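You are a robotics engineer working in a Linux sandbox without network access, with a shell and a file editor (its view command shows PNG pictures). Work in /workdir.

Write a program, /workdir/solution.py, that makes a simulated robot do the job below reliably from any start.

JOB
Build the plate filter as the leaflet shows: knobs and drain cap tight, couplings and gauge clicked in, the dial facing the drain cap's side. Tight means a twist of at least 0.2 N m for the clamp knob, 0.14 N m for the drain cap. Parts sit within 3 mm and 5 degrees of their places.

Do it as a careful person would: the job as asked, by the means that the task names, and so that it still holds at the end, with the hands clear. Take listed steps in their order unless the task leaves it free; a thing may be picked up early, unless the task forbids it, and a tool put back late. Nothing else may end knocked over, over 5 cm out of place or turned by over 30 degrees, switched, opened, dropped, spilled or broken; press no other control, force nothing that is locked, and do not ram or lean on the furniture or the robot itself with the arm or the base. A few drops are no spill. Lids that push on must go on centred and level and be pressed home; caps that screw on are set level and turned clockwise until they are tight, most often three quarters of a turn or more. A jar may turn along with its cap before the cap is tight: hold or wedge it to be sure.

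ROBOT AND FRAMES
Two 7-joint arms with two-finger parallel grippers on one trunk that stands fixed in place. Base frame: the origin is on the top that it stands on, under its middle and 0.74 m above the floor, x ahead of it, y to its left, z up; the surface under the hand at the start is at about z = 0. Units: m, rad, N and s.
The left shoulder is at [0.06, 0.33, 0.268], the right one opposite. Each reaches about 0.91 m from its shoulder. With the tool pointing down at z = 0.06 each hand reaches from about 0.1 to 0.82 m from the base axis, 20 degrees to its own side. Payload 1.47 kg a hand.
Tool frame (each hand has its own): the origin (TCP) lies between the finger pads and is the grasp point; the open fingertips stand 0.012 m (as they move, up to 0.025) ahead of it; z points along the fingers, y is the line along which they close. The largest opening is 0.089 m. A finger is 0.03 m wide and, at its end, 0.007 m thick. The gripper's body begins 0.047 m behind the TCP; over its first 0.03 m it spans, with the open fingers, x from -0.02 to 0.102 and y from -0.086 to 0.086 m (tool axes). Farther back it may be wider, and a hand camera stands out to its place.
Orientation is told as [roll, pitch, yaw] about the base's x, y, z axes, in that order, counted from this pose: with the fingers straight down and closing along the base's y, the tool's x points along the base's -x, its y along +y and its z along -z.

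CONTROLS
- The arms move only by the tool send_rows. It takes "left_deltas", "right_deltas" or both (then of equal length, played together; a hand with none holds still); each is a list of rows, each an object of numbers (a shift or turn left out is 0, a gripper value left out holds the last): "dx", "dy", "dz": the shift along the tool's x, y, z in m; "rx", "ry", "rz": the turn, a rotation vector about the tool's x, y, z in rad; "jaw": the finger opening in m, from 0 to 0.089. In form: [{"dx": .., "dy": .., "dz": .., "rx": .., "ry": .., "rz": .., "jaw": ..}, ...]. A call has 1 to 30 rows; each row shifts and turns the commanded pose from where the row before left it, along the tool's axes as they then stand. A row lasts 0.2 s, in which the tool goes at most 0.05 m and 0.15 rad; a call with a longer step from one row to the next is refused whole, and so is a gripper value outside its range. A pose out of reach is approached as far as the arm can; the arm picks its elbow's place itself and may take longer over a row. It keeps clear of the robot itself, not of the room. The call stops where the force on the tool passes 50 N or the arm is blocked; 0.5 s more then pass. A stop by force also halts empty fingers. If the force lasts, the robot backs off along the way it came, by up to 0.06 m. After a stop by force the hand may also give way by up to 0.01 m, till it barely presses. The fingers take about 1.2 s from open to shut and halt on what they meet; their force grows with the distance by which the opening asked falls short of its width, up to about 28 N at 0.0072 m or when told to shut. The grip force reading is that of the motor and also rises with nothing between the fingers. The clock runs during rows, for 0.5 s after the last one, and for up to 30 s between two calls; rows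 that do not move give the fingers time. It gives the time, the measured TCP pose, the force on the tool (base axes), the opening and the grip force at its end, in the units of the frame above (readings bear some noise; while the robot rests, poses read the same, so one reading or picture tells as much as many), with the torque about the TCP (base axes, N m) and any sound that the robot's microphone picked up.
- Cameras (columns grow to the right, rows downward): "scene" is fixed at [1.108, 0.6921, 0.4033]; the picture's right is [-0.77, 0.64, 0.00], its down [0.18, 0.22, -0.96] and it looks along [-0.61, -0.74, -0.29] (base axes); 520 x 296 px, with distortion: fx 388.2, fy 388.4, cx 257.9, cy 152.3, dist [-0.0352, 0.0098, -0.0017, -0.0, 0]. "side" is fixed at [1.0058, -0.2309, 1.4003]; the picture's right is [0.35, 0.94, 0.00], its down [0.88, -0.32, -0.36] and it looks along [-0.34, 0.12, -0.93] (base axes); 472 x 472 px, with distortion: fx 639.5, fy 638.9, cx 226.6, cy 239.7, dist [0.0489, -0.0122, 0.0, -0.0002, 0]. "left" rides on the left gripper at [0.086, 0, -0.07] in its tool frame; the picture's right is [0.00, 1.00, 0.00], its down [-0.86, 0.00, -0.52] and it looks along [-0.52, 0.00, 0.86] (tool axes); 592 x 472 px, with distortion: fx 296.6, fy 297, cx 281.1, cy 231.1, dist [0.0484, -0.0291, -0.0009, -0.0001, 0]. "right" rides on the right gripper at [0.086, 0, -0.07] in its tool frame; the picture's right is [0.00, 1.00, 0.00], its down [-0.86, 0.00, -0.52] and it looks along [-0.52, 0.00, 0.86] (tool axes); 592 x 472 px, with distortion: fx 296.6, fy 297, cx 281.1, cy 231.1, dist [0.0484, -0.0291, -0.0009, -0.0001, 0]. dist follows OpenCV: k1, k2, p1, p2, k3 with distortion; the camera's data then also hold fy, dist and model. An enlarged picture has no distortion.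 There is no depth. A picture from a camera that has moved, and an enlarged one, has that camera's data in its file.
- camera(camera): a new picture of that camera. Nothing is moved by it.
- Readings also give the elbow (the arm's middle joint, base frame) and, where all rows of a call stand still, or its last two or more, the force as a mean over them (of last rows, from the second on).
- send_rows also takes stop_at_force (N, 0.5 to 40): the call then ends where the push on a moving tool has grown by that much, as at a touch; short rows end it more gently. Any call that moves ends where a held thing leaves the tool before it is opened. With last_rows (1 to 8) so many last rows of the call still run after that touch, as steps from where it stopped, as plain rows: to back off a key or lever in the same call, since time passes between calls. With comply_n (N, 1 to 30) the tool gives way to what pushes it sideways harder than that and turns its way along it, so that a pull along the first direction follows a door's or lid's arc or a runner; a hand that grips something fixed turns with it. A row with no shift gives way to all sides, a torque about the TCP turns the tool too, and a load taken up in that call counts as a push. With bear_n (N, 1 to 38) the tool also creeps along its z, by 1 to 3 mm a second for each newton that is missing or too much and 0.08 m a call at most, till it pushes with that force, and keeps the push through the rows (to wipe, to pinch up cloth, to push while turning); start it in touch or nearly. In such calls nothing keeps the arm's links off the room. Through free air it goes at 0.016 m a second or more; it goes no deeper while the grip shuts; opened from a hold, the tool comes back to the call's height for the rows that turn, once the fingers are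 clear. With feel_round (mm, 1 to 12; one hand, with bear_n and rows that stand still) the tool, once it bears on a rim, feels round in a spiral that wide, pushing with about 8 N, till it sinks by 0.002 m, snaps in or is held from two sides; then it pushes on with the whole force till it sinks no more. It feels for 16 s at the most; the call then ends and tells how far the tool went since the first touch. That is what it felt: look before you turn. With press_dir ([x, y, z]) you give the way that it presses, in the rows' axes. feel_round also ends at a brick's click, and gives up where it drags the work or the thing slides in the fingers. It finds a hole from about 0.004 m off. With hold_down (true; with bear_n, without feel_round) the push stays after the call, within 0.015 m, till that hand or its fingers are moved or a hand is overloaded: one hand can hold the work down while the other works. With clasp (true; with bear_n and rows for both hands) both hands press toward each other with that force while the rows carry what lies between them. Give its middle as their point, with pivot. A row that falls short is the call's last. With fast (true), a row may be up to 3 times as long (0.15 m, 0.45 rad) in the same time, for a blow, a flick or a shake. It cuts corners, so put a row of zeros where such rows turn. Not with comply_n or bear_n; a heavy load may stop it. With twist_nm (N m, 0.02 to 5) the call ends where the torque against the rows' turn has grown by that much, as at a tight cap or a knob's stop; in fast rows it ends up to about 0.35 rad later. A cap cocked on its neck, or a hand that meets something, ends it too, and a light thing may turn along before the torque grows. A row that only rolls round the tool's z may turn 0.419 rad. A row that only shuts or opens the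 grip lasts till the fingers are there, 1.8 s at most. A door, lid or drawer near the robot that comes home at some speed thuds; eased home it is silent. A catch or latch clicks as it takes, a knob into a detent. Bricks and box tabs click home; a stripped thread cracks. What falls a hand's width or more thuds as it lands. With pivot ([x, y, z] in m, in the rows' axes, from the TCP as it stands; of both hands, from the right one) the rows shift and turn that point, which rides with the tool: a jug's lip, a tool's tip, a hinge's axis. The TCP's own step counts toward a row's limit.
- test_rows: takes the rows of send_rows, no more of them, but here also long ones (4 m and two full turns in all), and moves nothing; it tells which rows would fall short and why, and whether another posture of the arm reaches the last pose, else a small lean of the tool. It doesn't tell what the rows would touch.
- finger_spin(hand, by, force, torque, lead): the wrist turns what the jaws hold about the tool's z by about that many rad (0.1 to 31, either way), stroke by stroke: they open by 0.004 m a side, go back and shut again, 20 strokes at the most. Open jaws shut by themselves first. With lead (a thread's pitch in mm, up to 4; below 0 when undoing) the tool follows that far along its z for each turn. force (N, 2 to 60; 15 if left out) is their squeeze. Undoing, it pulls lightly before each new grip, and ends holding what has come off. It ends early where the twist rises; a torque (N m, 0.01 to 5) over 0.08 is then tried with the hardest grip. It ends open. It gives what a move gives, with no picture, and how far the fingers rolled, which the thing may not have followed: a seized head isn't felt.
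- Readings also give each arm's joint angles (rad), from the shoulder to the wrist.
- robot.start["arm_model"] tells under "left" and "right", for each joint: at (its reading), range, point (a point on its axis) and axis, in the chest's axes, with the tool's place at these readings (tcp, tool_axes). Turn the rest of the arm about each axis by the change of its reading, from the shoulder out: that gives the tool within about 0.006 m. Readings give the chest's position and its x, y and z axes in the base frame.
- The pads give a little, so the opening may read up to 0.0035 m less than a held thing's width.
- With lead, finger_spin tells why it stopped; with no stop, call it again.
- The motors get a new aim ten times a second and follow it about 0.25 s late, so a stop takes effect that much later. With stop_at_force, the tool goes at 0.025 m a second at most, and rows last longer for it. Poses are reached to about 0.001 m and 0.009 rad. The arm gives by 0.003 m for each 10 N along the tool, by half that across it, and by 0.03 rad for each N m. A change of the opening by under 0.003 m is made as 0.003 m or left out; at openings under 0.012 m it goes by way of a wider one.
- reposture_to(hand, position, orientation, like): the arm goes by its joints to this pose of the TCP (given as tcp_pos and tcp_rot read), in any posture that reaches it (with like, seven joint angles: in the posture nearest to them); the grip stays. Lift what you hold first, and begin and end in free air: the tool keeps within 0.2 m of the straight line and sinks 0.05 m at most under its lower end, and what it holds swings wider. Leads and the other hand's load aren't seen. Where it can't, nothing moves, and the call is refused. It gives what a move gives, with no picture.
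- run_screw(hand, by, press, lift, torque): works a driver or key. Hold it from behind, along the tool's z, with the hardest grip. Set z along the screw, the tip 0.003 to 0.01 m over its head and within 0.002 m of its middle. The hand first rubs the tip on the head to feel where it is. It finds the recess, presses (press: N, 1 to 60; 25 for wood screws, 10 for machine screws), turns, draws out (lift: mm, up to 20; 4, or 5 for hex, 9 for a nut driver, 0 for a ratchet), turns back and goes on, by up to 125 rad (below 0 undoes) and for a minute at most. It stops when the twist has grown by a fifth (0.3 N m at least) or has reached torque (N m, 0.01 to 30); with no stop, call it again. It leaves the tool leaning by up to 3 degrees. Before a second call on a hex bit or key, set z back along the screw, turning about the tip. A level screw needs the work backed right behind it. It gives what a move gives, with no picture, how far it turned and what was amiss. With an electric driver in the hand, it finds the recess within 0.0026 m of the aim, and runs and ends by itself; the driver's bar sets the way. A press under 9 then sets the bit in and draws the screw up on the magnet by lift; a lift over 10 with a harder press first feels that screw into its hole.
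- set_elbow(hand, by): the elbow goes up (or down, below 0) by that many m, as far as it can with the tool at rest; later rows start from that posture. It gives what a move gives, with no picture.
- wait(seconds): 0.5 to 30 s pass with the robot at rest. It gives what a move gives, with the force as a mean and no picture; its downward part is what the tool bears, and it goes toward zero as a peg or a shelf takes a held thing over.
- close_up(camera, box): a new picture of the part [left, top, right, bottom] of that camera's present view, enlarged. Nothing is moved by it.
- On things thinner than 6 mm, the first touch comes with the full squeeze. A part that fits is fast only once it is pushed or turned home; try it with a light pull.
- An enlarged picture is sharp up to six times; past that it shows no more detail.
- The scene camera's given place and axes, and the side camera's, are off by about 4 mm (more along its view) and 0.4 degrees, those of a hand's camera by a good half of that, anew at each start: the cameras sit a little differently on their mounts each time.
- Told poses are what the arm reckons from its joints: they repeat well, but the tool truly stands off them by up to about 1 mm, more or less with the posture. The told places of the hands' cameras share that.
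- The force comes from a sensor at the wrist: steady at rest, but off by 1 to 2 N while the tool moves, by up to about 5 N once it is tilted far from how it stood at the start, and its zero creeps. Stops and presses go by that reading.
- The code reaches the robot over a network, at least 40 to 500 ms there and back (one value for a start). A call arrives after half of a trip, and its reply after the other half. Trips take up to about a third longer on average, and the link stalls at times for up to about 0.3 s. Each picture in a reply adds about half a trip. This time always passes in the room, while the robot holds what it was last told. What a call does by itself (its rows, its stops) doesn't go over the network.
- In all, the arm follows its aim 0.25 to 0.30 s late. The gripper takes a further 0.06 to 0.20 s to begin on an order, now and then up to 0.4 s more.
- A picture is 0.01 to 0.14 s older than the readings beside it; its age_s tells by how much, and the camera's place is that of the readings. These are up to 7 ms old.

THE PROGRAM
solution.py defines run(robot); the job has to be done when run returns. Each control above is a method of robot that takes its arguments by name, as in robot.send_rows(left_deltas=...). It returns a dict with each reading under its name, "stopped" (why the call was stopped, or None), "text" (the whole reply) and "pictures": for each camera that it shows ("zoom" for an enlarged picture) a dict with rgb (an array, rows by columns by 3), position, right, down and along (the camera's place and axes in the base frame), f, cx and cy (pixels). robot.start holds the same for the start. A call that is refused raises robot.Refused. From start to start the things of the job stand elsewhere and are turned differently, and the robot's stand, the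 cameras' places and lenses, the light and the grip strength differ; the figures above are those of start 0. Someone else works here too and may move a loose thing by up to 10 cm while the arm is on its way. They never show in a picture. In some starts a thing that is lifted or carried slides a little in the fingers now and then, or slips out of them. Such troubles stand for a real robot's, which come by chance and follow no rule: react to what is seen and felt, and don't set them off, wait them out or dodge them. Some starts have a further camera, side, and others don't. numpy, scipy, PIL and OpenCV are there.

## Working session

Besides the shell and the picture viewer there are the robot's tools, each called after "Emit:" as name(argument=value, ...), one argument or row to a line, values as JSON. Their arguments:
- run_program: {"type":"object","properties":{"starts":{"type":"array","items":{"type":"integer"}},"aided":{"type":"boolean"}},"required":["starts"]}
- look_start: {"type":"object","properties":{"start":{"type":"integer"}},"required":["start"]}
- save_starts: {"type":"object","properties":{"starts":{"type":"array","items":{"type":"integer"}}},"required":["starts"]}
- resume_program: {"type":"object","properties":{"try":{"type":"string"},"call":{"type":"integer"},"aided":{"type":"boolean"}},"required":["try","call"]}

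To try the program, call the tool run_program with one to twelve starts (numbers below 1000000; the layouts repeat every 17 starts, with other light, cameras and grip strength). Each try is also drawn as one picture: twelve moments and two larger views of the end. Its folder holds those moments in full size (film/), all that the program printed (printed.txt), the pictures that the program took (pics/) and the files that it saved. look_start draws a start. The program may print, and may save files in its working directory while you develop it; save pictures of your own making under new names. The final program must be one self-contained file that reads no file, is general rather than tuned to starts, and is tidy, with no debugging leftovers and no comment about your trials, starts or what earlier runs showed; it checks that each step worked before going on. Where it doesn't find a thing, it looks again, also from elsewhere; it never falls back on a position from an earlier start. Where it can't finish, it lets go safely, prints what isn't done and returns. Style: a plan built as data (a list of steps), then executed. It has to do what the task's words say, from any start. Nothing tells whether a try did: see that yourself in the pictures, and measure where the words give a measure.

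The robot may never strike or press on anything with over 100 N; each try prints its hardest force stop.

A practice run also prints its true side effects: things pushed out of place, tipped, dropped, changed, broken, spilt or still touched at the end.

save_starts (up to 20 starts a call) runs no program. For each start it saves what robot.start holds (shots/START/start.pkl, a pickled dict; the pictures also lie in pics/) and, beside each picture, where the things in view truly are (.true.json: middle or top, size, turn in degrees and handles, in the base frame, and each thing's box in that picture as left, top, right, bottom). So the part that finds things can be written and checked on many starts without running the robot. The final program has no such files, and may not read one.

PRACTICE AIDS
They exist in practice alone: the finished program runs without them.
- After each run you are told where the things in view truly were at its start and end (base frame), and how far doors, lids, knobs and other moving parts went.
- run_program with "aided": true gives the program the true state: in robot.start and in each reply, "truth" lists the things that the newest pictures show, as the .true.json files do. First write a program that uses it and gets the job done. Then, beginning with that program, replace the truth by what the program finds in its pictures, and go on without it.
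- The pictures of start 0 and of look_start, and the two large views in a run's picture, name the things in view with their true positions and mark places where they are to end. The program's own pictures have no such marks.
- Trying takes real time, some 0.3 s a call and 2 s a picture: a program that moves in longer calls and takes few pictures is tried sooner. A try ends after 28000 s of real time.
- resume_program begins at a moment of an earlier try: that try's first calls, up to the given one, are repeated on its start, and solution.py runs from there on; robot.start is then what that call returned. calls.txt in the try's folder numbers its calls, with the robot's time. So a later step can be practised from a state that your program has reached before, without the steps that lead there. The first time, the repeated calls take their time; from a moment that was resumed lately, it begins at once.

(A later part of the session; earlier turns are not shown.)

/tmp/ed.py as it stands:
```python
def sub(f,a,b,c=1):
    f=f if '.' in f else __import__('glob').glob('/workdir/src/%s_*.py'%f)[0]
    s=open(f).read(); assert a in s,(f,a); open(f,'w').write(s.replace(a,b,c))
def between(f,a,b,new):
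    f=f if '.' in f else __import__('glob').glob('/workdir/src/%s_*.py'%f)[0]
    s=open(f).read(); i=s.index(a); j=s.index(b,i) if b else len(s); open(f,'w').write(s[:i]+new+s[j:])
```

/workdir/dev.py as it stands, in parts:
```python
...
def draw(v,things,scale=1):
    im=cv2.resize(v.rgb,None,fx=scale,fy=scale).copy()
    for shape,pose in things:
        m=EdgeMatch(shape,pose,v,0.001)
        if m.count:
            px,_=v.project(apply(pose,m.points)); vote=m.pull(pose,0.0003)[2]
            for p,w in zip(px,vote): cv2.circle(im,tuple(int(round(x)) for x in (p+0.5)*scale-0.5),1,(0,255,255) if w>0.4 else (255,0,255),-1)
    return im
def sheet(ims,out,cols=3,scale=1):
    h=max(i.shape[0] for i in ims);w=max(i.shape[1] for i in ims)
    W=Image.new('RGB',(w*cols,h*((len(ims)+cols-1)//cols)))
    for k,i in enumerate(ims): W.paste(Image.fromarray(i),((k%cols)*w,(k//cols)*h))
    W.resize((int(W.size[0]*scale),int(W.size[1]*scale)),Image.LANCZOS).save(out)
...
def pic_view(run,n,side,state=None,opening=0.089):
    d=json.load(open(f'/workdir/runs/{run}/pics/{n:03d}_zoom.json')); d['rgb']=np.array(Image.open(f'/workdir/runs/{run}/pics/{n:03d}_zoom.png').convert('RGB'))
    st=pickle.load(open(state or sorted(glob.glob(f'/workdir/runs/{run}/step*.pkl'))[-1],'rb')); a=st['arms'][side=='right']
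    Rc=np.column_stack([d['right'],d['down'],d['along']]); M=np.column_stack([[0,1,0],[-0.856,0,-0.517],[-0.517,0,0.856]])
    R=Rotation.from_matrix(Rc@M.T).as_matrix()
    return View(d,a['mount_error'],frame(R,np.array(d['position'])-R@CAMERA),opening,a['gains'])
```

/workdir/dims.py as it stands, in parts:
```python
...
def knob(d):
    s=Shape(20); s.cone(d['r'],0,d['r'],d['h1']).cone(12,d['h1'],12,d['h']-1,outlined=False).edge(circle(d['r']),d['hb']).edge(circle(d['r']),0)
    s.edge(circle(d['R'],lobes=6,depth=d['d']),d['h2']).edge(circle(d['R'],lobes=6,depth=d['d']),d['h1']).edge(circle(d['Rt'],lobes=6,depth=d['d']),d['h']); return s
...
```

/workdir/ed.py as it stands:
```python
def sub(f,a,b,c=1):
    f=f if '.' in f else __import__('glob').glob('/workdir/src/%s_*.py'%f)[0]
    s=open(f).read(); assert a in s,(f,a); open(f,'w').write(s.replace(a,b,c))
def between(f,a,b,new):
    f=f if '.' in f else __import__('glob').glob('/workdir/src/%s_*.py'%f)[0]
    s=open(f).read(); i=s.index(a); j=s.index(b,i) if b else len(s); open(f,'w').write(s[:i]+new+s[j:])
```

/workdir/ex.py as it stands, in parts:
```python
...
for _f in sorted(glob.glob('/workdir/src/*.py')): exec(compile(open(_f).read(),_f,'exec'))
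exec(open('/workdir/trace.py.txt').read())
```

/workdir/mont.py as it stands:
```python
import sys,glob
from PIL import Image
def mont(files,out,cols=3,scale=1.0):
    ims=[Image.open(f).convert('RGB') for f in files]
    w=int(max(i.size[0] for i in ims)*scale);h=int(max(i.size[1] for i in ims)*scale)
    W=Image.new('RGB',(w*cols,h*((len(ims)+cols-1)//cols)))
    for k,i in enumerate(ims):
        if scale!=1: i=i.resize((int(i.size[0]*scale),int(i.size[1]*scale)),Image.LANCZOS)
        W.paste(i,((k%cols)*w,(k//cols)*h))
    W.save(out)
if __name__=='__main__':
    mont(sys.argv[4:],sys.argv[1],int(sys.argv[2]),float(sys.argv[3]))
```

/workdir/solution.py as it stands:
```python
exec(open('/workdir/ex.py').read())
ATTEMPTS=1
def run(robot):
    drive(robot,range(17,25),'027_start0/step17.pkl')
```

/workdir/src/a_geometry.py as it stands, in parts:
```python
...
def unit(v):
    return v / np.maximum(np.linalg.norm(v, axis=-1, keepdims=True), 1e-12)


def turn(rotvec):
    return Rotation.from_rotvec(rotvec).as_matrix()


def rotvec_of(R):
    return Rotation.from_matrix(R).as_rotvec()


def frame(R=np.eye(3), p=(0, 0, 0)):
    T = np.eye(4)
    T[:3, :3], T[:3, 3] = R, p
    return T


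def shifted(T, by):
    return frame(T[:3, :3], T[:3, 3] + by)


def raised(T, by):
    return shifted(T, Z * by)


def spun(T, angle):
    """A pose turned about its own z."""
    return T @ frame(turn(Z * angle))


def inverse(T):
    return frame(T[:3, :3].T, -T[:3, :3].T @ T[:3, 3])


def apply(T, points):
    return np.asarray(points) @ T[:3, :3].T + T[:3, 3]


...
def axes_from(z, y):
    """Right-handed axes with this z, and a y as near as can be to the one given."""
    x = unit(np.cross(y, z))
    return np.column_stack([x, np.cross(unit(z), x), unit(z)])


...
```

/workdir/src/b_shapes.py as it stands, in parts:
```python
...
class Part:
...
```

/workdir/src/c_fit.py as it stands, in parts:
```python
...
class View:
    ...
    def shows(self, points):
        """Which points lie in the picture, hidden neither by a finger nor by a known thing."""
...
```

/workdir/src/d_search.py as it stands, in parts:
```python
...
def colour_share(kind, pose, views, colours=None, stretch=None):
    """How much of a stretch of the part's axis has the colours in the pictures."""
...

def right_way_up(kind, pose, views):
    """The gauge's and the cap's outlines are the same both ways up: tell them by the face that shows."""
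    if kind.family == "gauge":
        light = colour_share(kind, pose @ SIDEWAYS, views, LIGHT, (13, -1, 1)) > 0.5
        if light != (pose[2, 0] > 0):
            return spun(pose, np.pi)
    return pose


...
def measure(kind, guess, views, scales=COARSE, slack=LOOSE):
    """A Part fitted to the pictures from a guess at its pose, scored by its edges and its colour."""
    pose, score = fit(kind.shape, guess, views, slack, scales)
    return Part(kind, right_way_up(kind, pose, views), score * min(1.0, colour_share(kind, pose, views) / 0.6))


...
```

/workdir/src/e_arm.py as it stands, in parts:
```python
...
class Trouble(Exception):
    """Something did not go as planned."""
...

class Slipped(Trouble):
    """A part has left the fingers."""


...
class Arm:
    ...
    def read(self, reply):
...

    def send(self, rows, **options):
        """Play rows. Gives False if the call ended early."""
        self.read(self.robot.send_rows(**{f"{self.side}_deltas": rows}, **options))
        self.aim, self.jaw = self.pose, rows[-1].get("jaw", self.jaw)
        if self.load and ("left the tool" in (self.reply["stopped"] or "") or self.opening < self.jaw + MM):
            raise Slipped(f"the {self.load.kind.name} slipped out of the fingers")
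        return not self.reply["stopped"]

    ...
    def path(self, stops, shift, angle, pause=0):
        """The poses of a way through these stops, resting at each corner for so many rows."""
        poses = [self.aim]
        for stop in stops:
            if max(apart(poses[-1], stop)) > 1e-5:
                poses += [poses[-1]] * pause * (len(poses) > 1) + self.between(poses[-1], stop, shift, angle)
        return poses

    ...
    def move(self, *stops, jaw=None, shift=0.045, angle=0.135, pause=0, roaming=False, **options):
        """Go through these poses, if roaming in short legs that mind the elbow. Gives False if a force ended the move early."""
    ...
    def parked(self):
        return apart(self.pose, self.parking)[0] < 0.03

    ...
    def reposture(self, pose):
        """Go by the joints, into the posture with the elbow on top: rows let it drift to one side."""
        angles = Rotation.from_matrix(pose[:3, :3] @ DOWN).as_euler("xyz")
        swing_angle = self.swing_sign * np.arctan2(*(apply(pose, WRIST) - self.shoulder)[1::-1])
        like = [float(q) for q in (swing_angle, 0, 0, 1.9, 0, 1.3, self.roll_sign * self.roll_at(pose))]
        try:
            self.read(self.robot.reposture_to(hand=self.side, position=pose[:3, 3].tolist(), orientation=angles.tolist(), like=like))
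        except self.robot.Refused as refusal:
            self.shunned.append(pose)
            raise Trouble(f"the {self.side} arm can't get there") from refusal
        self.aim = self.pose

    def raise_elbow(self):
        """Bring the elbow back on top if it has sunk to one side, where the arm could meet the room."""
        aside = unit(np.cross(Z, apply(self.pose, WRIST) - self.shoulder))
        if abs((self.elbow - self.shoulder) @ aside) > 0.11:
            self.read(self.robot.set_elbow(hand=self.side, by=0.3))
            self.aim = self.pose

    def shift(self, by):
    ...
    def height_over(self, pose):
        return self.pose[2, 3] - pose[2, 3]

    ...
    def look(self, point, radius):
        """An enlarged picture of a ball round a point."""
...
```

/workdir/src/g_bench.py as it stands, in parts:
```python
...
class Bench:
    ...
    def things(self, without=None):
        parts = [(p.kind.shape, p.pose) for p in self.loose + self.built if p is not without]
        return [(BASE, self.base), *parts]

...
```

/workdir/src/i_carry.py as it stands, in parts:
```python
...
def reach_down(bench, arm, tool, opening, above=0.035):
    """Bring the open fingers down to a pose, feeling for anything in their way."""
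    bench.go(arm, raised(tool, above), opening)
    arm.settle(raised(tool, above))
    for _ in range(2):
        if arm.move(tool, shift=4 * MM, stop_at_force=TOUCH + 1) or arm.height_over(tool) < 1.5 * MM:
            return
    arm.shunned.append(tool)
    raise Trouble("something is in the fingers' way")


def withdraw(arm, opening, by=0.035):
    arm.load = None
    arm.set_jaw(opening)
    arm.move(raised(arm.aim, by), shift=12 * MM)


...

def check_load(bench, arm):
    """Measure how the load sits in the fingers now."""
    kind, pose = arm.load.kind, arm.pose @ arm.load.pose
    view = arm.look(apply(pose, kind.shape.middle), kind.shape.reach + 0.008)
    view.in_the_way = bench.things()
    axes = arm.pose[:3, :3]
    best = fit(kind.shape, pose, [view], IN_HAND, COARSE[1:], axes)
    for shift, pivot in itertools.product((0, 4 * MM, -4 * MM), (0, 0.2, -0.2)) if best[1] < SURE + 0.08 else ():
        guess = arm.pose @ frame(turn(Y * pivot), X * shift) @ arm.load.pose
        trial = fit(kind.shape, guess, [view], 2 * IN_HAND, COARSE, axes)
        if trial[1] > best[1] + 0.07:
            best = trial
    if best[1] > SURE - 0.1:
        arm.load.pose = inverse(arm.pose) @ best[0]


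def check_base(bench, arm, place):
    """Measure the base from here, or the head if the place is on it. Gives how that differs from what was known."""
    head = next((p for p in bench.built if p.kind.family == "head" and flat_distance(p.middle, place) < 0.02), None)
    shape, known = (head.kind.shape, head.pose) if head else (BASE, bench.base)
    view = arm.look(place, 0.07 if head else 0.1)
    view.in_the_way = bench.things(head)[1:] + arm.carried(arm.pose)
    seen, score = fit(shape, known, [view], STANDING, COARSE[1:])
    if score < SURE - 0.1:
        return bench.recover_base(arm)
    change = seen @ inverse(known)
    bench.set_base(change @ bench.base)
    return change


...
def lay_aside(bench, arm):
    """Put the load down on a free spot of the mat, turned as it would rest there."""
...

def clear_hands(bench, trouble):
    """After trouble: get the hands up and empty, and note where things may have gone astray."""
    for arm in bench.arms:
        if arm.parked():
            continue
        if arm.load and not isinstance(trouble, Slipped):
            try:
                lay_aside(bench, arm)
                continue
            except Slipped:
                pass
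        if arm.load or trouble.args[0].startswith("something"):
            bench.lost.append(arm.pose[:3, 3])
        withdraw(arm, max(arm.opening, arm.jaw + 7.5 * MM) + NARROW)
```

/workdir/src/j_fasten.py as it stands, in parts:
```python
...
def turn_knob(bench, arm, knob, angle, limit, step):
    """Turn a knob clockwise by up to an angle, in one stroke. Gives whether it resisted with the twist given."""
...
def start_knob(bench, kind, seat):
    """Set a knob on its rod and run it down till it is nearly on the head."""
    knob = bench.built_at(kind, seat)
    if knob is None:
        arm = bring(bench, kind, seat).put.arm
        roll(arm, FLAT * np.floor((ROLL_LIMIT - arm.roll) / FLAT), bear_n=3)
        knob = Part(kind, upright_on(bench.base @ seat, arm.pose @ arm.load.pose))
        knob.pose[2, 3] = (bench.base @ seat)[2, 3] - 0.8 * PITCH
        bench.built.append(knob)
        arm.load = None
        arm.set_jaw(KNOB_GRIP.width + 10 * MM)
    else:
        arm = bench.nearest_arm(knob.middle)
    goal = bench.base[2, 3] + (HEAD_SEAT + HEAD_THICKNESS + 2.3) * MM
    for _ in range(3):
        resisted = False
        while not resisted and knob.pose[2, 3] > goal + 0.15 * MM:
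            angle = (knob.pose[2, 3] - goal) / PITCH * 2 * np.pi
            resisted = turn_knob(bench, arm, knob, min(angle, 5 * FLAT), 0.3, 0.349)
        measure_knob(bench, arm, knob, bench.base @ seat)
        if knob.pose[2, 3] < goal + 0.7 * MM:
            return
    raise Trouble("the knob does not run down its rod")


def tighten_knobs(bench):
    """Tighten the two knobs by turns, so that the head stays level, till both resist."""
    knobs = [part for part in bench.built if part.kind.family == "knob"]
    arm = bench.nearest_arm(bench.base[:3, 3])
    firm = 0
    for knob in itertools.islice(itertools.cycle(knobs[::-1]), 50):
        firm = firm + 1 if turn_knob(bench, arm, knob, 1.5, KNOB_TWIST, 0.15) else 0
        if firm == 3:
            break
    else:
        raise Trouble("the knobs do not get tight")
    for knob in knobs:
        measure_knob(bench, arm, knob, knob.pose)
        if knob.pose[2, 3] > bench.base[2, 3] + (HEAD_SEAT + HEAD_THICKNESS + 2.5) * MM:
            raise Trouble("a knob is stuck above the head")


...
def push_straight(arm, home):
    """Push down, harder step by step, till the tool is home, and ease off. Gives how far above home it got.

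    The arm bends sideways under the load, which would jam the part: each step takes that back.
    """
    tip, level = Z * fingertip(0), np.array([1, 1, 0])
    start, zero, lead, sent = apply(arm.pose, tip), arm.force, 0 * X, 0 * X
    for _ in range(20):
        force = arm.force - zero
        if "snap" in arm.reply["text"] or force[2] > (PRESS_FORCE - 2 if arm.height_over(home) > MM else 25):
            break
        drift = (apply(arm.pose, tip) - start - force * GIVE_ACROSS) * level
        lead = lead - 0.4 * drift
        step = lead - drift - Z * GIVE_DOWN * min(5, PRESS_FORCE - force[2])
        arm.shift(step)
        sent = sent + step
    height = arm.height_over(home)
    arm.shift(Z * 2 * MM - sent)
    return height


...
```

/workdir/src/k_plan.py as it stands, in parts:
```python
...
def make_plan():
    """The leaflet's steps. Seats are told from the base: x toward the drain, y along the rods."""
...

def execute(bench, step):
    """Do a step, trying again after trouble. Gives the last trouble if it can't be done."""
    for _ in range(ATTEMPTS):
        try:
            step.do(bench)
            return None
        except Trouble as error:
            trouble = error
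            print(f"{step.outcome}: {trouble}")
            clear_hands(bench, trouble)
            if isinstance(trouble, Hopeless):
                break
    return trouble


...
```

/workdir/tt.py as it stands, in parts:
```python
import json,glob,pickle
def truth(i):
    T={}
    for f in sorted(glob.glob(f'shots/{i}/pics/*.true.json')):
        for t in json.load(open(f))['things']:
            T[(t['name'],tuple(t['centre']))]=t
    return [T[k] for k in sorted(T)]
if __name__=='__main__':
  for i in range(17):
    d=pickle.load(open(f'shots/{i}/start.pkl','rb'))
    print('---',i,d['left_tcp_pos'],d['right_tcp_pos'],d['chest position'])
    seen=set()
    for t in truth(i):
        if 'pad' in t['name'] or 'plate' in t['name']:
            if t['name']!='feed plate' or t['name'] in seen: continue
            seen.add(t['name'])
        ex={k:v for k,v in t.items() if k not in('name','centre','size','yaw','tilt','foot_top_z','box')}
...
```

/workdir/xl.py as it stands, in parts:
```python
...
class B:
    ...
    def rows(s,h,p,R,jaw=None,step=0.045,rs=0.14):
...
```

Emit:
resume_program(
  try="027_start0",
  call=834,
  aided=true,
)

```text
start 0: the program ran to its end; ended at 1404 s after 145 calls; force stops 0; side effects: none; picture: runs/031_start0/film.png
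truly, at the start (base frame, m): feed plate middle [0.535, -0.27, 0.021], turned 90.0 degrees; coarse pad middle [0.645, 0.23, 0.019], turned 90.0 degrees; drain plate middle [0.635, -0.415, 0.021], turned 90.0 degrees; coarse pad middle [0.565, 0.07, 0.019], turned 90.0 degrees; feed plate middle [0.435, -0.415, 0.021], turned 90.0 degrees; fine pad middle [0.645, 0.07, 0.019], turned 90.0 degrees; drain plate middle [0.635, -0.27, 0.021], turned 90.0 degrees; fine pad middle [0.565, 0.15, 0.019], turned 90.0 degrees; feed plate middle [0.535, -0.415, 0.021], turned 90.0 degrees; fine pad middle [0.645, 0.15, 0.019], turned 90.0 degrees; filter head middle [0.435, -0.27, 0.03], turned 90.0 degrees; clamp knob middle [0.709, 0.142, 0.015], turned 55.0 degrees; clamp knob middle [0.475, 0.163, 0.023], turned 49.0 degrees; inlet coupling middle [0.649, -0.007, 0.018], turned 124.0 degrees; outlet coupling middle [0.636, -0.074, 0.018], turned -36.0 degrees; drain cap middle [0.589, 0.289, 0.017], turned 161.0 degrees
truly, at the end (base frame, m): feed plate middle [0.5, -0.08, 0.044], turned 90.0 degrees; drain plate middle [0.501, -0.081, 0.085], turned 90.0 degrees; feed plate middle [0.5, -0.08, 0.099], turned 90.0 degrees; drain plate middle [0.5, -0.081, 0.057], turned 90.0 degrees; feed plate middle [0.5, -0.081, 0.071], turned 90.0 degrees; filter head middle [0.501, -0.08, 0.122], turned 90.0 degrees; clamp knob middle [0.5, -0.038, 0.136], turned -68.0 degrees; clamp knob middle [0.5, -0.122, 0.136], turned -75.0 degrees; inlet coupling middle [0.566, -0.142, 0.055], turned -97.0 degrees; outlet coupling middle [0.566, -0.018, 0.055], turned 137.0 degrees; drain cap middle [0.566, -0.08, 0.038], turned 135.0 degrees; pressure gauge middle [0.501, -0.08, 0.162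], turned 88.0 degrees; filter base middle [0.524, -0.08, 0.07], turned 90.0 degrees; plate filter board middle [0.535, -0.08, 0.012], turned 90.0 degrees; plate filter leaflet middle [0.235, -0.141, 0.133], turned 95.0 degrees; cheesecloth middle [0.27, -0.509, 0.028], its own corners [[0.286, -0.491, 0.009], [0.327, -0.401, 0.005], [0.294, -0.574, 0.03], [0.23, -0.657, 0.001]], 21% lying open
truly, parts that move: stapler arm turns from 0 (shut) to 9 (open) degrees: -0 at the start, -0 to -0 on the way, -0 at the end
gauge in the head: the gauge did not stay in its seat
```

```bash
cd /workdir; grep -v -E "send1  .*w0.0 $|ROUTE|examine" runs/031_start0/dbg.txt | cut -c1-300
```

```text
 834     0    0 === STEP 17 red coupling in its port
 846  1216   26 send9 {'stop_at_force': 4.5} r(641.1 -0.7 37.7|y2.168 l-0.448,-0.276) r-1.08 q3 0.4 e0.38 F[ 0.  -0.1  0.6] T-0.02 w34.8 
 847  1218   32 send1  r(641.3 -0.6 38.0|y2.168 l-0.446,-0.277) r-1.08 q3 0.4 e0.38 F[0.3 0.2 0.9] T-0.03 w20.0 
 852  1225   44 ELBOW right [0.25, -0.3389, 0.497] [-0.192, 0.538, 0.552, 1.876, 0.211, 0.679, -1.796] []
 855  1228   55 check_load 0.78 (564.9 -141.5 49.8|t0.4 y-80.3) d [-0.5  0.4  0. ] rot [ 0.1 -0.2  0.1]
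 856  1228   56 check_base 0.66 (499.6 -79.7 7.3|t0.0 y-0.0) d [ 0.4 -0.4 -0.7] rot [-0.  -0.   0.4]
 860  1234   73 send8 {'stop_at_force': 3.5} r(569.6 -161.5 76.3|y1.757 l1.034,0.188) r-2.22 q3 0.7 e0.44 F[ 0.2  0.5 -0.2] T0.08 w20.0 ['stopped in row 5 (right hand): FORCE']
 861  1245  120 send1 {'bear_n': 9.0, 'feel_round': 3.0, 'press_dir': ''} r(570.2 -161.0 68.9|y1.725 l1.050,0.180) r-2.21 q3 0.7 e0.43 F[0.1 0.4 0.3] T0.08 w20.0 ['the right tool went since the first touch: [0.0004, 0.0008, -0.0051]', 'stopped in row 1 (right hand): it sank and bears again, or is he
 867  1252  130 sight red coupling 0.74 (565.6 -141.7 36.1|t2.3 y-77.1) d [-0.2  0.5  0.6] nv 1
 867  1252  130 === STEP 18 red coupling clicked in
 873  1265  145 send7 {'stop_at_force': 3.5} r(565.9 -142.4 108.6|y-1.346 l0.002,0.003) r1.72 q3 0.1 e0.52 F[ 0.6 -0.1  1.4] T-0.02 w0.0 ['stopped in row 7 (right hand): FORCE']
 880  1271  168 send1  r(563.7 -143.2 103.4|y-1.346 l0.010,-0.021) r1.72 q3 0.1 e0.52 F[ 0.3 -1.3 21.3] T-0.02 w0.0 ['heard: snap']
 885  1275  175 sight red coupling 0.64 (565.2 -142.5 30.0|t1.4 y-71.7) d [-1.  -0.8  0.1] nv 1
 885  1275  175 === STEP 19 blue coupling in its port
 896  1291  197 send9 {'stop_at_force': 4.5} r(638.0 -79.9 41.0|y-0.626 l0.221,0.329) r0.90 q3 0.2 e0.38 F[0.  0.2 0.3] T-0.01 w34.8 
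 897  1293  202 send1  r(637.9 -79.9 40.9|y-0.626 l0.221,0.329) r0.91 q3 0.2 e0.38 F[0.  0.1 0.5] T0.0 w20.0 
 904  1303  219 check_load 0.79 (566.1 -19.1 54.3|t0.5 y-240.4) d [-0.2 -0.7  0.5] rot [ 0.4 -0.6 -0.3]
 905  1303  221 check_base 0.66 (499.6 -79.8 7.2|t0.0 y-0.2) d [ 0.  -0.  -0.8] rot [ 0.   0.  -0.2]
 909  1307  236 send8 {'stop_at_force': 3.5} r(554.7 1.9 71.0|y-1.042 l-1.027,-0.582) r2.30 q3 -0.2 e0.37 F[-0.2 -0.4  0.2] T0.0 w20.0 ['stopped in row 5 (right hand): FORCE']
 910  1315  275 send1 {'bear_n': 9.0, 'feel_round': 3.0, 'press_dir': ''} r(554.5 2.7 64.0|y-1.081 l-1.068,-0.579) r2.31 q3 -0.2 e0.35 F[0.5 0.  1. ] T-0.02 w20.0 ['the right tool went since the first touch: [-0.0003, 0.0007, -0.0049]', 'stopped in row 1 (right hand): it sank and bears again, or is 
 917  1323  287 sight blue coupling 0.74 (566.0 -18.1 35.9|t2.8 y-242.1) d [ 0.4 -0.   0.7] nv 1
 917  1323  287 === STEP 20 blue coupling clicked in
 925  1337  305 send7 {'stop_at_force': 3.5} r(566.6 -18.3 108.4|y2.583 l-0.001,-0.002) r-1.77 q3 0.6 e0.48 F[0.4 0.1 1. ] T-0.02 w0.0 ['stopped in row 7 (right hand): FORCE']
 931  1342  326 send1  r(565.4 -19.6 103.6|y2.582 l0.009,-0.020) r-1.76 q3 0.6 e0.48 F[ 3.   0.8 16.4] T-0.04 w0.0 ['heard: snap']
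 936  1346  333 sight blue coupling 0.74 (565.2 -17.3 31.0|t1.0 y-241.3) d [-0.4  0.   0.9] nv 1
 936  1346  333 === STEP 21 gauge in the head
 945  1359  346 ELBOW left [-0.006, 0.283, 0.555] [-0.187, -0.386, 0.705, 2.82, -0.176, 0.641, 1.744] []
 951  1366  356 send9 {'stop_at_force': 4.5} l(364.0 288.7 38.1|y0.598 l0.399,-0.581) r-2.62 q3 0.5 e0.56 F[-0.1  1.2 -0.2] T-0.07 w54.8 
 952  1368  362 send1  l(364.0 288.6 38.2|y0.598 l0.399,-0.581) r-2.62 q3 0.5 e0.56 F[ 0.   0.9 -0.1] T-0.05 w40.0 
 957  1379  381 check_load 0.60 (500.8 -80.0 146.2|t2.1 y-0.5) d [ 0.5  0.1 -1.1] rot [-0.2 -1.5  0.1]
 958  1379  382 check_base 0.68 (500.2 -80.2 107.3|t0.6 y-0.0) d [-0.1 -0.3  0.7] rot [ 0.  -0.   0.3]
 962  1383  390 send8 {'stop_at_force': 3.5} l(478.2 -79.6 199.7|y-3.138 l0.015,-0.845) r1.26 q3 0.2 e0.54 F[0.1 1.4 0.2] T-0.12 w39.7 ['stopped in row 6 (left hand): FORCE']
 963  1390  419 send1 {'bear_n': 9.0, 'feel_round': 3.0, 'press_dir': ''} l(478.4 -75.2 187.9|y3.131 l0.038,-0.858) r1.24 q3 0.2 e0.54 F[0.6 0.7 0.7] T-0.13 w39.7 ['the left tool went since the first touch: [0.0003, 0.0046, -0.0116]', 'stopped in row 1 (left hand): it sank and bears again, or is hel
 969  1395  429 sight gauge 0.36 (500.6 -79.7 124.3|t0.1 y-2.2) d [ 0.5 -5.5 -1. ] nv 1
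 977  1402  437 sight gauge 0.15 (500.4 -79.7 124.8|t0.2 y-182.4) d [ 0.2 -5.7 -0.5] nv 2
 977  1402  438 TROUBLE Trouble('the gauge did not stay in its seat')
 979  1404  441 GAVE UP
```

```bash
cd /workdir; grep "^ 963" runs/031_start0/dbg.txt | cut -c150-700; python mont.py v/a.png 2 0.75 runs/031_start0/fits/0957* runs/031_start0/fits/0958* runs/031_start0/fits/0969* runs/031_start0/fits/0977*; python - <<'EOF'
from PIL import Image
import glob
f=[glob.glob('/workdir/runs/031_start0/fits/%s*'%n)[0] for n in('0957','0958','0969','0977')]
W=Image.new('RGB',(1776,952))
for k,(x,y) in enumerate(((0,0),(592,0),(1184,0),(0,476))): W.paste(Image.open(f[k]),(x,y))
W.resize((1332,714)).save('/workdir/v/a.png')
EOF
```

```text
 T-0.13 w39.7 ['the left tool went since the first touch: [0.0003, 0.0046, -0.0116]', 'stopped in row 1 (left hand): it sank and bears again, or is held from two sides']
```

View /workdir/v/a.png

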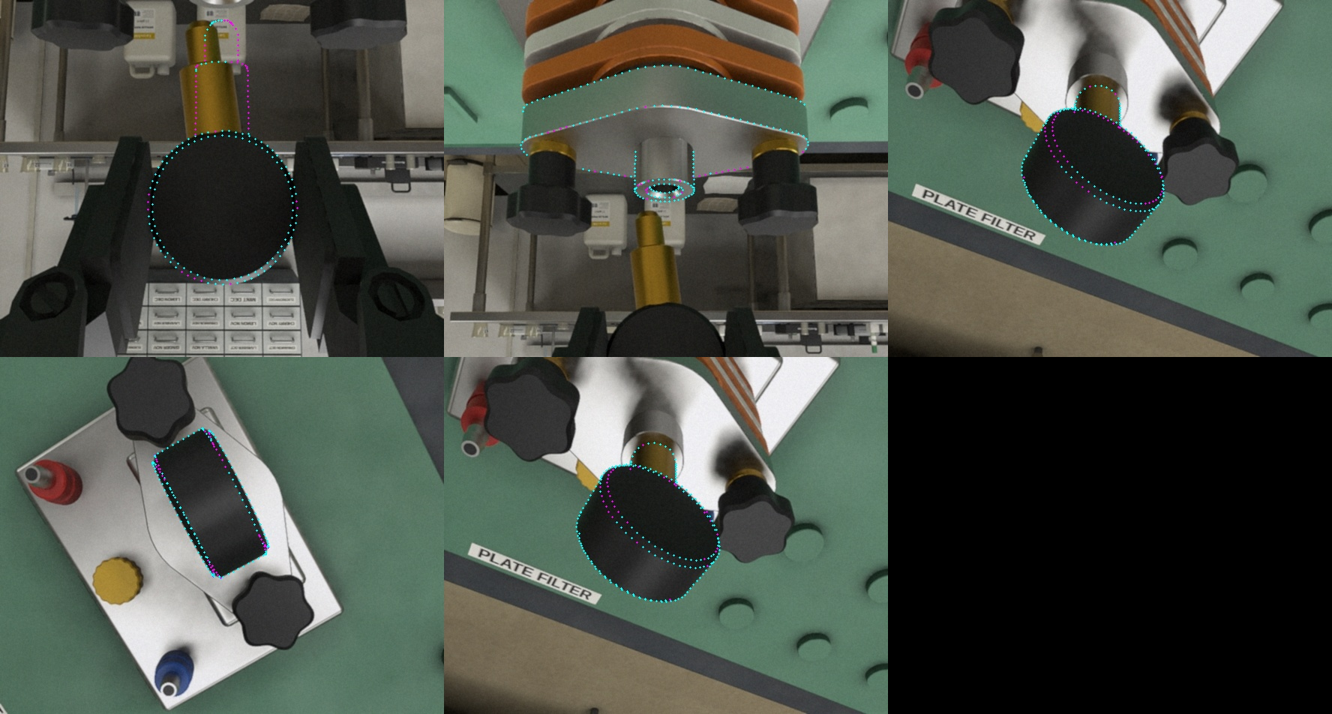

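```bash
cd /workdir; python - <<'EOF'
from ed import *
between('i','def check_load','def check_base','''def check_load(bench, arm):
    """Measure how the load sits in the fingers now: it may slide and pivot, and the gauge may roll on its rim."""
    kind, pose = arm.load.kind, arm.pose @ arm.load.pose
    view = arm.look(apply(pose, kind.shape.middle), kind.shape.reach + 0.008)
    view.in_the_way = bench.things()
    axes, rolls = axes_from(pose[:3, 2], arm.pose[:3, 1]), kind.family == "gauge"
    slack = IN_HAND * (1, 1, 1, 1 + 9 * rolls, 1, 1)
    best = fit(kind.shape, pose, [view], slack, COARSE[1 - rolls:], axes)
    for shift, pivot in itertools.product((0, 4 * MM, -4 * MM), (0, 0.2, -0.2)) if best[1] < SURE + 0.08 else ():
        guess = arm.pose @ frame(turn(Y * pivot), X * shift) @ arm.load.pose
        trial = fit(kind.shape, guess, [view], 2 * slack, COARSE, axes)
        if trial[1] > best[1] + 0.07:
            best = trial
    if best[1] > SURE - 0.1:
        arm.load.pose = inverse(arm.pose) @ best[0]


''')
between('d','def right_way_up','LOOSE = ','''def right_way_round(kind, pose, views):
    """The gauge's outline is the same from the front and the back: tell them by the face that shows."""
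    if kind.family != "gauge":
        return pose
    dial, votes = pose @ SIDEWAYS, 0.0
    for view in views:
        facing = unit(view.eye - dial[:3, 3]) @ dial[:3, 2]
        face = shifted(dial, dial[:3, 2] * np.sign(facing) * 9 * MM)
        if abs(facing) > 0.4 and view.shows(face[None, :3, 3]).all():
            votes += facing * (colour_share(kind, face, [view], LIGHT, (13, -0.5, 0.5)) - 0.5)
    return spun(pose, np.pi) if votes < 0 else pose


''')
sub('d','''    return Part(kind, right_way_up(kind, pose, views), score * min(1.0, colour_share(kind, pose, views) / 0.6))''',
'''    colour_hidden = kind.family == "gauge" and abs(pose[2, 2]) > 0.8
    share = 1.0 if colour_hidden else colour_share(kind, pose, views) / 0.6
    return Part(kind, right_way_round(kind, pose, views), score * min(1.0, share))''')
sub('j','''force[2] > (PRESS_FORCE - 2 if arm.height_over(home) > MM else 25):''','''force[2] > PRESS_FORCE - 2:''')
EOF
ls runs/031_start0/pics | grep png | tail -9 | tr '\n' ' '; grep -E "examine gauge|ROUTE gauge" runs/031_start0/dbg.txt | cut -c1-200
cat > /tmp/c.py <<'EOF'
exec(open('/workdir/dev.py').read())
ns=sorted(int(os.path.basename(f).split('_')[0]) for f in glob.glob('/workdir/runs/031_start0/pics/*.png'))[-7:]
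V=[pic_view('031_start0',n,'left',opening=0.04 if k in(2,3) else 0.089) for k,n in enumerate(ns)]
G=KINDS['gauge']; pose=frame(p=(0.5003,-0.0801,0.1473)); axes=axes_from(Z,V[2].tool[:3,1])
r=fit(G.shape,pose,[V[2]],IN_HAND*(1,1,1,10,1,1),COARSE,axes); print(r[1],r[0][:3,3],np.degrees(rotvec_of(r[0][:3,:3])))
ims=[draw(V[2],[(G.shape,r[0])])]
for vs in (V[4:5],V[5:7]):
  for yaw in (0,np.pi):
    p=measure(G,frame(turn(Z*yaw),(0.5,-0.08,0.125)),vs); print(p.score,p.pose[:3,3],np.degrees(rotvec_of(p.pose[:3,:3])))
for spin in (0,np.pi):
    g=frame(turn(Z*np.radians(-145.5))@turn(Y*np.pi/2),(0.4145,0.3235,0.0169)); p=measure(G,spun(g,spin),V[:2]); print(p.score,p.pose[:3,0])
sheet(ims,'v/a.png',1)
EOF
python /tmp/c.py
```

```text
917_zoom.png 928_zoom.png 947_zoom.png 950_zoom.png 953_zoom.png 966_zoom.png 967_zoom.png 979_zoom.png 999_zoom.png  936  1346  334 ROUTE gauge (413.8 323.1 15.8|t88.6 y-145.2) pick l(363.9 288.0 38.8|y0.603 l0.393,-0.546) c0.36 r-2.4 o55 put l(478.1 -79.7 189.1|y3.138 l-0.003,-0.873) c0.32 r1.4 o47 g0.00 cpu0.6
 946  1359  348 examine gauge 0.79 (414.4 323.5 16.8|t90.1 y-145.5) d [ 0.5  0.6 -0.2] nv 2
 946  1359  348 examine gauge 0.79 (414.4 323.5 16.8|t90.1 y-145.5) d [ 1.1 -0.5  2. ] nv 2
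 946  1359  348 ROUTE gauge (414.4 323.5 16.8|t90.1 y-145.5) pick l(363.7 288.5 38.2|y0.600 l0.399,-0.575) c0.19 r-2.1 o55 put l(478.1 -79.7 189.1|y3.138 l-0.003,-0.873) c0.32 r1.4 o47 g0.00 cpu0.3
0.7685957714204921 [ 0.50018808 -0.08632259  0.14652013] [-7.29163722 -1.35636858  0.52987736]
0.6623185692990335 [ 0.5004787  -0.079857    0.12431131] [-0.22821239  0.17001461 -2.1627492 ]
0.6614642398046483 [ 0.5004489  -0.07986315  0.12430121] [-0.23872062  0.20196031 -2.15816835]
0.6295179365841045 [ 0.50027187 -0.08009309  0.12480463] [-0.1764326   0.03332137 -2.33419775]
0.6275120980351814 [ 0.50025779 -0.08006657  0.12480228] [-0.14787465  0.04654916 -2.33423557]
0.7862013301364275 [-9.35630179e-04  4.52102301e-03 -9.99989342e-01]
0.7880820003231277 [-0.00113109  0.00433336 -0.99998997]
```

```bash
cd /workdir; sed -n '/STEP 12/,/STEP 15/p' runs/027_start0/dbg.txt | grep -E "twist|sight|STEP|bear|check_load" | sed -E "s/np.float64//; s/\['stopped in row ([0-9]+).*/STOP\1/" | cut -c1-150 | awk 'NR<16 || NR>24'; sed -n '560,580p' runs/027_start0/calls.txt
```

```text
 372   461  358 === STEP 12 first knob on its rod
 390   483  384 check_load 0.76 (499.7 -121.6 152.7|t0.3 y59.8) d [ 0.  -0.  -0.1] rot [-0.2  0.1 -0. ]
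 396   491  403 send13 {'bear_n': 3} l(500.4 -122.6 171.0|y3.140 l-0.000,-0.000) r1.94 q3 1.1 F[2.3 0.7 2.2] T0.04 w27.5 
 403   504  425 send14 {'twist_nm': (0.3)} l(499.2 -122.4 170.5|y2.584 l-0.000,-0.000) r2.46 q3 1.2 F[ 0.2  0.4 -2.8] T-0.03 w27.5 
 410   517  444 send13 {'twist_nm': (0.32)} l(499.8 -122.3 169.1|y2.549 l-0.000,-0.000) r2.49 q3 1.2 F[-0.5  1.  -0.8] T0.01 w27.5 
 417   530  467 send15 {'twist_nm': (0.27999999999999997)} l(499.0 -122.0 168.0|y2.601 l0.001,0.005) r2.45 q3 1.2 F[-3.9  1.5 -0.9] T0.03 w27.5 
 422   541  486 send13 {'twist_nm': (0.3)} l(499.6 -122.2 166.6|y2.564 l-0.003,0.002) r2.48 q3 1.2 F[-0.4 -0.1 -0.6] T-0.03 w27.5 
 426   552  507 send15 {'twist_nm': (0.29)} l(499.1 -122.0 166.6|y2.606 l-0.000,0.004) r2.44 q3 1.2 F[-4.3  1.3 -0.5] T0.03 w27.5 
 433   565  528 send12 {'twist_nm': (0.3)} l(499.3 -122.2 164.7|y2.725 l0.003,0.003) r2.33 q3 1.2 F[-2.9  3.2 -0.7] T0.03 w27.5 
 438   570  533 sight knob 0.68 (500.3 -122.4 124.1|t0.2 y35.7) d [ 0.5 -0.   0.1] nv 1
 438   570  533 === STEP 13 second knob on its rod
 457   601  562 check_load 0.74 (501.0 -38.8 153.3|t0.3 y75.1) d [ 0.4 -0.1 -0. ] rot [-0.1 -0.  -0. ]
 463   609  580 send13 {'bear_n': 3} l(500.0 -38.5 170.2|y-2.887 l-0.004,-0.013) r2.06 q3 0.4 F[-0.3  3.3  3.1] T0.03 w27.5 
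 470   622  602 send14 {'twist_nm': (0.3)} l(500.0 -38.5 170.8|y2.882 l-0.000,-0.000) r2.54 q3 0.5 F[-0.3  1.4 -0.9] T0.0 w27.5 
 476   634  623 send15 {'twist_nm': (0.3)} l(499.6 -38.6 168.5|y2.920 l-0.004,-0.001) r2.51 q3 0.5 F[ 0.1  1.  -0.8] T0.02 w27.5 
 542   748  795 send10 {'twist_nm': (0.36)} r(499.2 -121.9 163.9|y-0.282 l0.004,-0.001) r0.76 q3 0.3 F[-0.6  2.5  0.5] T0.01 w27.5 
 552   762  817 send10 {'twist_nm': (0.37)} r(499.4 -37.8 163.7|y-0.480 l0.001,-0.004) r1.14 q3 0.3 F[0.4 0.5 0.6] T-0.04 w27.5 
 562   776  840 send10 {'twist_nm': (0.38)} r(499.7 -121.8 164.2|y-0.735 l0.001,0.001) r1.20 q3 0.2 F[1.  0.6 0.5] T-0.04 w27.5 
 572   792  863 send10 {'twist_nm': (0.36)} r(499.0 -38.1 163.9|y0.112 l-0.002,0.002) r0.53 q3 0.3 F[-3.1 -1.8  0.5] T0.0 w27.5 
 582   807  885 send10 {'twist_nm': (0.38)} r(500.3 -122.0 164.5|y-0.140 l-0.004,-0.007) r0.61 q3 0.2 F[0.1 0.5 0.9] T-0.02 w27.5 
 592   821  905 send10 {'twist_nm': (0.36)} r(499.6 -37.7 162.2|y-0.341 l0.004,0.006) r0.96 q3 0.2 F[-2.1  1.9  0.4] T0.01 w27.5 
 600   833  924 send10 {'twist_nm': (0.36)} r(500.1 -122.0 163.2|y-0.588 l-0.003,-0.001) r1.05 q3 0.1 F[0.2 0.4 0.7] T-0.04 w27.5 
 610   849  947 send10 {'twist_nm': (0.35)} r(499.9 -38.1 163.2|y0.245 l-0.000,-0.000) r0.38 q3 0.2 F[0.6 0.  0.5] T-0.04 w27.5 
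 620   864  970 send10 {'twist_nm': (0.35)} r(499.6 -122.0 162.9|y0.006 l-0.003,-0.002) r0.46 q3 0.1 F[0.4 0.8 0.3] T-0.05 w27.5 
 630   879  990 send10 {'twist_nm': (0.35)} r(499.4 -37.9 162.8|y-0.208 l-0.002,0.000) r0.81 q3 0.1 F[0.4 0.3 0.4] T-0.03 w27.5 
 640   892 1010 send10 {'twist_nm': (0.36)} r(499.7 -121.7 163.1|y-0.459 l0.001,0.002) r0.90 q3 0.0 F[-2.4  1.9  0.8] T0.01 w27.5 
 647   904 1026 send10 {'twist_nm': (0.37)} r(499.6 -37.5 162.2|y-0.659 l0.001,0.005) r1.24 q3 -0.0 F[-2.4  2.   0.7] T0.01 w27.5 
 657   919 1047 send10 {'twist_nm': (0.36)} r(499.4 -122.1 163.0|y0.133 l-0.001,0.004) r0.31 q3 0.0 F[-1.2  2.1  0.4] T-0.02 w27.5 
 666   932 1067 send10 {'twist_nm': (0.37)} r(499.3 -38.1 161.7|y-0.065 l-0.000,-0.000) r0.64 q3 -0.1 F[-2.   1.7  0.6] T0.0 w27.5 
 676   947 1089 send10 {'twist_nm': (0.38)} r(499.9 -122.1 162.7|y-0.309 l0.001,0.002) r0.74 q3 -0.1 F[0.7 0.5 0.5] T-0.05 w27.5 
 686   962 1112 send10 {'twist_nm': (0.35)} r(500.0 -38.0 161.5|y-0.512 l-0.004,0.002) r1.07 q3 -0.1 F[0.3 0.2 0.7] T0.12 w27.5 
 696   978 1141 send10 {'twist_nm': (0.35)} r(499.5 -121.8 163.1|y-0.510 l0.004,-0.002) r0.93 q3 -0.2 F[1.2 1.3 0.5] T-0.18 w27.5 STOP9
 705   992 1162 send10 {'twist_nm': (0.32999999999999996)} r(499.9 -38.2 162.4|y1.163 l-0.001,-0.002) r-0.57 q3 0.0 F[0.8 0.7 0.8] T-0.33 w26.5 STOP4
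 715  1004 1181 send10 {'twist_nm': (0.45)} r(499.5 -122.9 161.6|y1.037 l0.004,0.003) r-0.60 q3 -0.0 F[0.  0.6 0.6] T-0.28 w26.5 STOP5
 720  1008 1187 sight knob 0.69 (499.4 -122.4 120.8|t0.4 y-105.4) d [-0.5 -0.2 -0.3] nv 1
 725  1013 1191 sight knob 0.74 (499.4 -38.3 120.8|t0.4 y-97.8) d [-0.5 -0.1  0. ] nv 1
 725  1013 1191 === STEP 15 drain cap on the drain
560 771.1 s send_rows
561 772.9 s send_rows
562 776.3 s send_rows
563 778.1 s send_rows
564 779.0 s send_rows
565 779.1 s test_rows
566 783.7 s send_rows
567 784.5 s send_rows
568 785.3 s send_rows
569 786.1 s send_rows
570 788.0 s send_rows
571 790.0 s send_rows
572 792.5 s send_rows
573 794.2 s send_rows
574 795.0 s send_rows
575 795.1 s test_rows
576 798.1 s send_rows
577 798.9 s send_rows
578 799.7 s send_rows
579 800.7 s send_rows
580 802.5 s send_rows
```

```bash
cd /workdir; nproc; python - <<'EOF'
from ed import *
sub('j',"(HEAD_SEAT + HEAD_THICKNESS + 2.3) * MM","(HEAD_SEAT + HEAD_THICKNESS + 0.9) * MM")
sub('j',"if knob.pose[2, 3] < goal + 0.7 * MM:","if knob.pose[2, 3] < goal + 1.2 * MM:")
sub('j',"turn_knob(bench, arm, knob, 1.5, KNOB_TWIST, 0.15)","turn_knob(bench, arm, knob, 2.1, KNOB_TWIST, 0.15)")
sub('j',"itertools.cycle(knobs[::-1]), 50)","itertools.cycle(knobs[::-1]), 36)")
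sub('j',"(HEAD_SEAT + HEAD_THICKNESS + 2.5) * MM","(HEAD_SEAT + HEAD_THICKNESS + 2) * MM")
sub('e','''        self.read(self.robot.send_rows(**{f"{self.side}_deltas": rows}, **options))
''','''        self.call("send_rows", **{f"{self.side}_deltas": rows}, **options)
''')
sub('e','''    def send(self, rows, **options):''','''    def call(self, control, **arguments):
        try:
            self.read(getattr(self.robot, control)(**arguments))
        except self.robot.Refused as refusal:
            raise Trouble(f"the {self.side} arm can't do that: {refusal}") from refusal
        self.aim = self.pose

    def send(self, rows, **options):''')
sub('e','''        self.aim, self.jaw = self.pose, rows[-1].get("jaw", self.jaw)''','''        self.jaw = rows[-1].get("jaw", self.jaw)''')
between('e','''        try:
            self.read(self.robot.reposture_to''','    def raise_elbow','''        try:
            self.call("reposture_to", hand=self.side, position=pose[:3, 3].tolist(), orientation=angles.tolist(), like=like)
        except Trouble:
            self.shunned.append(pose)
            raise

''')
sub('e','''            self.read(self.robot.set_elbow(hand=self.side, by=0.3))
            self.aim = self.pose
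''','''            self.call("set_elbow", hand=self.side, by=0.3)
''')
between('i','def clear_hands',None,'''def clear_hands(bench, trouble):
    """After trouble: get the hands up and empty, and note where things may have gone astray."""
    for arm in (arm for arm in bench.arms if not arm.parked()):
        if arm.load and not isinstance(trouble, Slipped):
            try:
                lay_aside(bench, arm)
                continue
            except Slipped:
                pass
            except Trouble:
                arm.move(raised(arm.aim, -arm.aim[2, 3]), shift=5 * MM, stop_at_force=TOUCH)
        if arm.load or isinstance(trouble, Astray):
            bench.lost.append(arm.pose[:3, 3])
        withdraw(arm, max(arm.opening, arm.jaw + 7.5 * MM) + NARROW)
''')
sub('e','''class Slipped(Trouble):''','''class Astray(Trouble):
    """Something near the hand is not where it was thought to be."""


class Slipped(Astray):''')
sub('i','''raise Trouble("something is in the fingers' way")''','''raise Astray("something is in the fingers' way")''')
between('k','def execute',None,'''def trouble_with(action, *arguments):
    """Do something. Gives the trouble that it ran into, if any."""
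    try:
        action(*arguments)
    except Trouble as trouble:
        return trouble
    return None


def execute(bench, step):
    """Do a step, trying again after trouble. Gives whether it is done."""
    for _ in range(ATTEMPTS):
        trouble = trouble_with(step.do, bench)
        if trouble is None:
            return True
        print(f"{step.outcome}: {trouble}")
        if further := trouble_with(clear_hands, bench, trouble):
            trouble_with(clear_hands, bench, further)
        if isinstance(trouble, Hopeless):
            break
    return False


def run(robot):
    bench, plan = Bench(robot), make_plan()
    done = list(itertools.takewhile(lambda step: execute(bench, step), plan))
    if bench.base is not None:
        for arm in bench.arms:
            trouble_with(bench.park, arm)
    left = [step.outcome for step in plan[len(done):]]
    print("Not done: " + "; ".join(left) if left else "The plate filter is built.")
''')
sub('trace.py.txt',"if execute(b,plan[k]): P('GAVE UP'); break","if not execute(b,plan[k]): P('GAVE UP'); break")
sub('trace.py.txt',"    else: checkpoint(b,k+1); P('=== DONE')","    else: checkpoint(b,k+1); P('=== DONE'); print('DONE')\n    if steps is None:\n        for a in b.arms: trouble_with(b.park,a)")
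EOF
cat > tb.py <<'EOF'
# traced build: self-contained snapshot of src + trace, so src can be edited while it runs
import glob,sys
src=''.join(open(f).read() for f in sorted(glob.glob('/workdir/src/*.py')))
open('/workdir/solution.py','w').write(src+'\n'+open('/workdir/trace.py.txt').read()+'\nATTEMPTS=%s\ndef run(robot):\n    drive(robot%s)\n'%(sys.argv[1],','+sys.argv[2] if len(sys.argv)>2 else ''))
EOF
python tb.py 3; python -c "exec(open('dev.py').read())"; python -m pyflakes --version
```

```text
2
python3.13: No module named pyflakes
```

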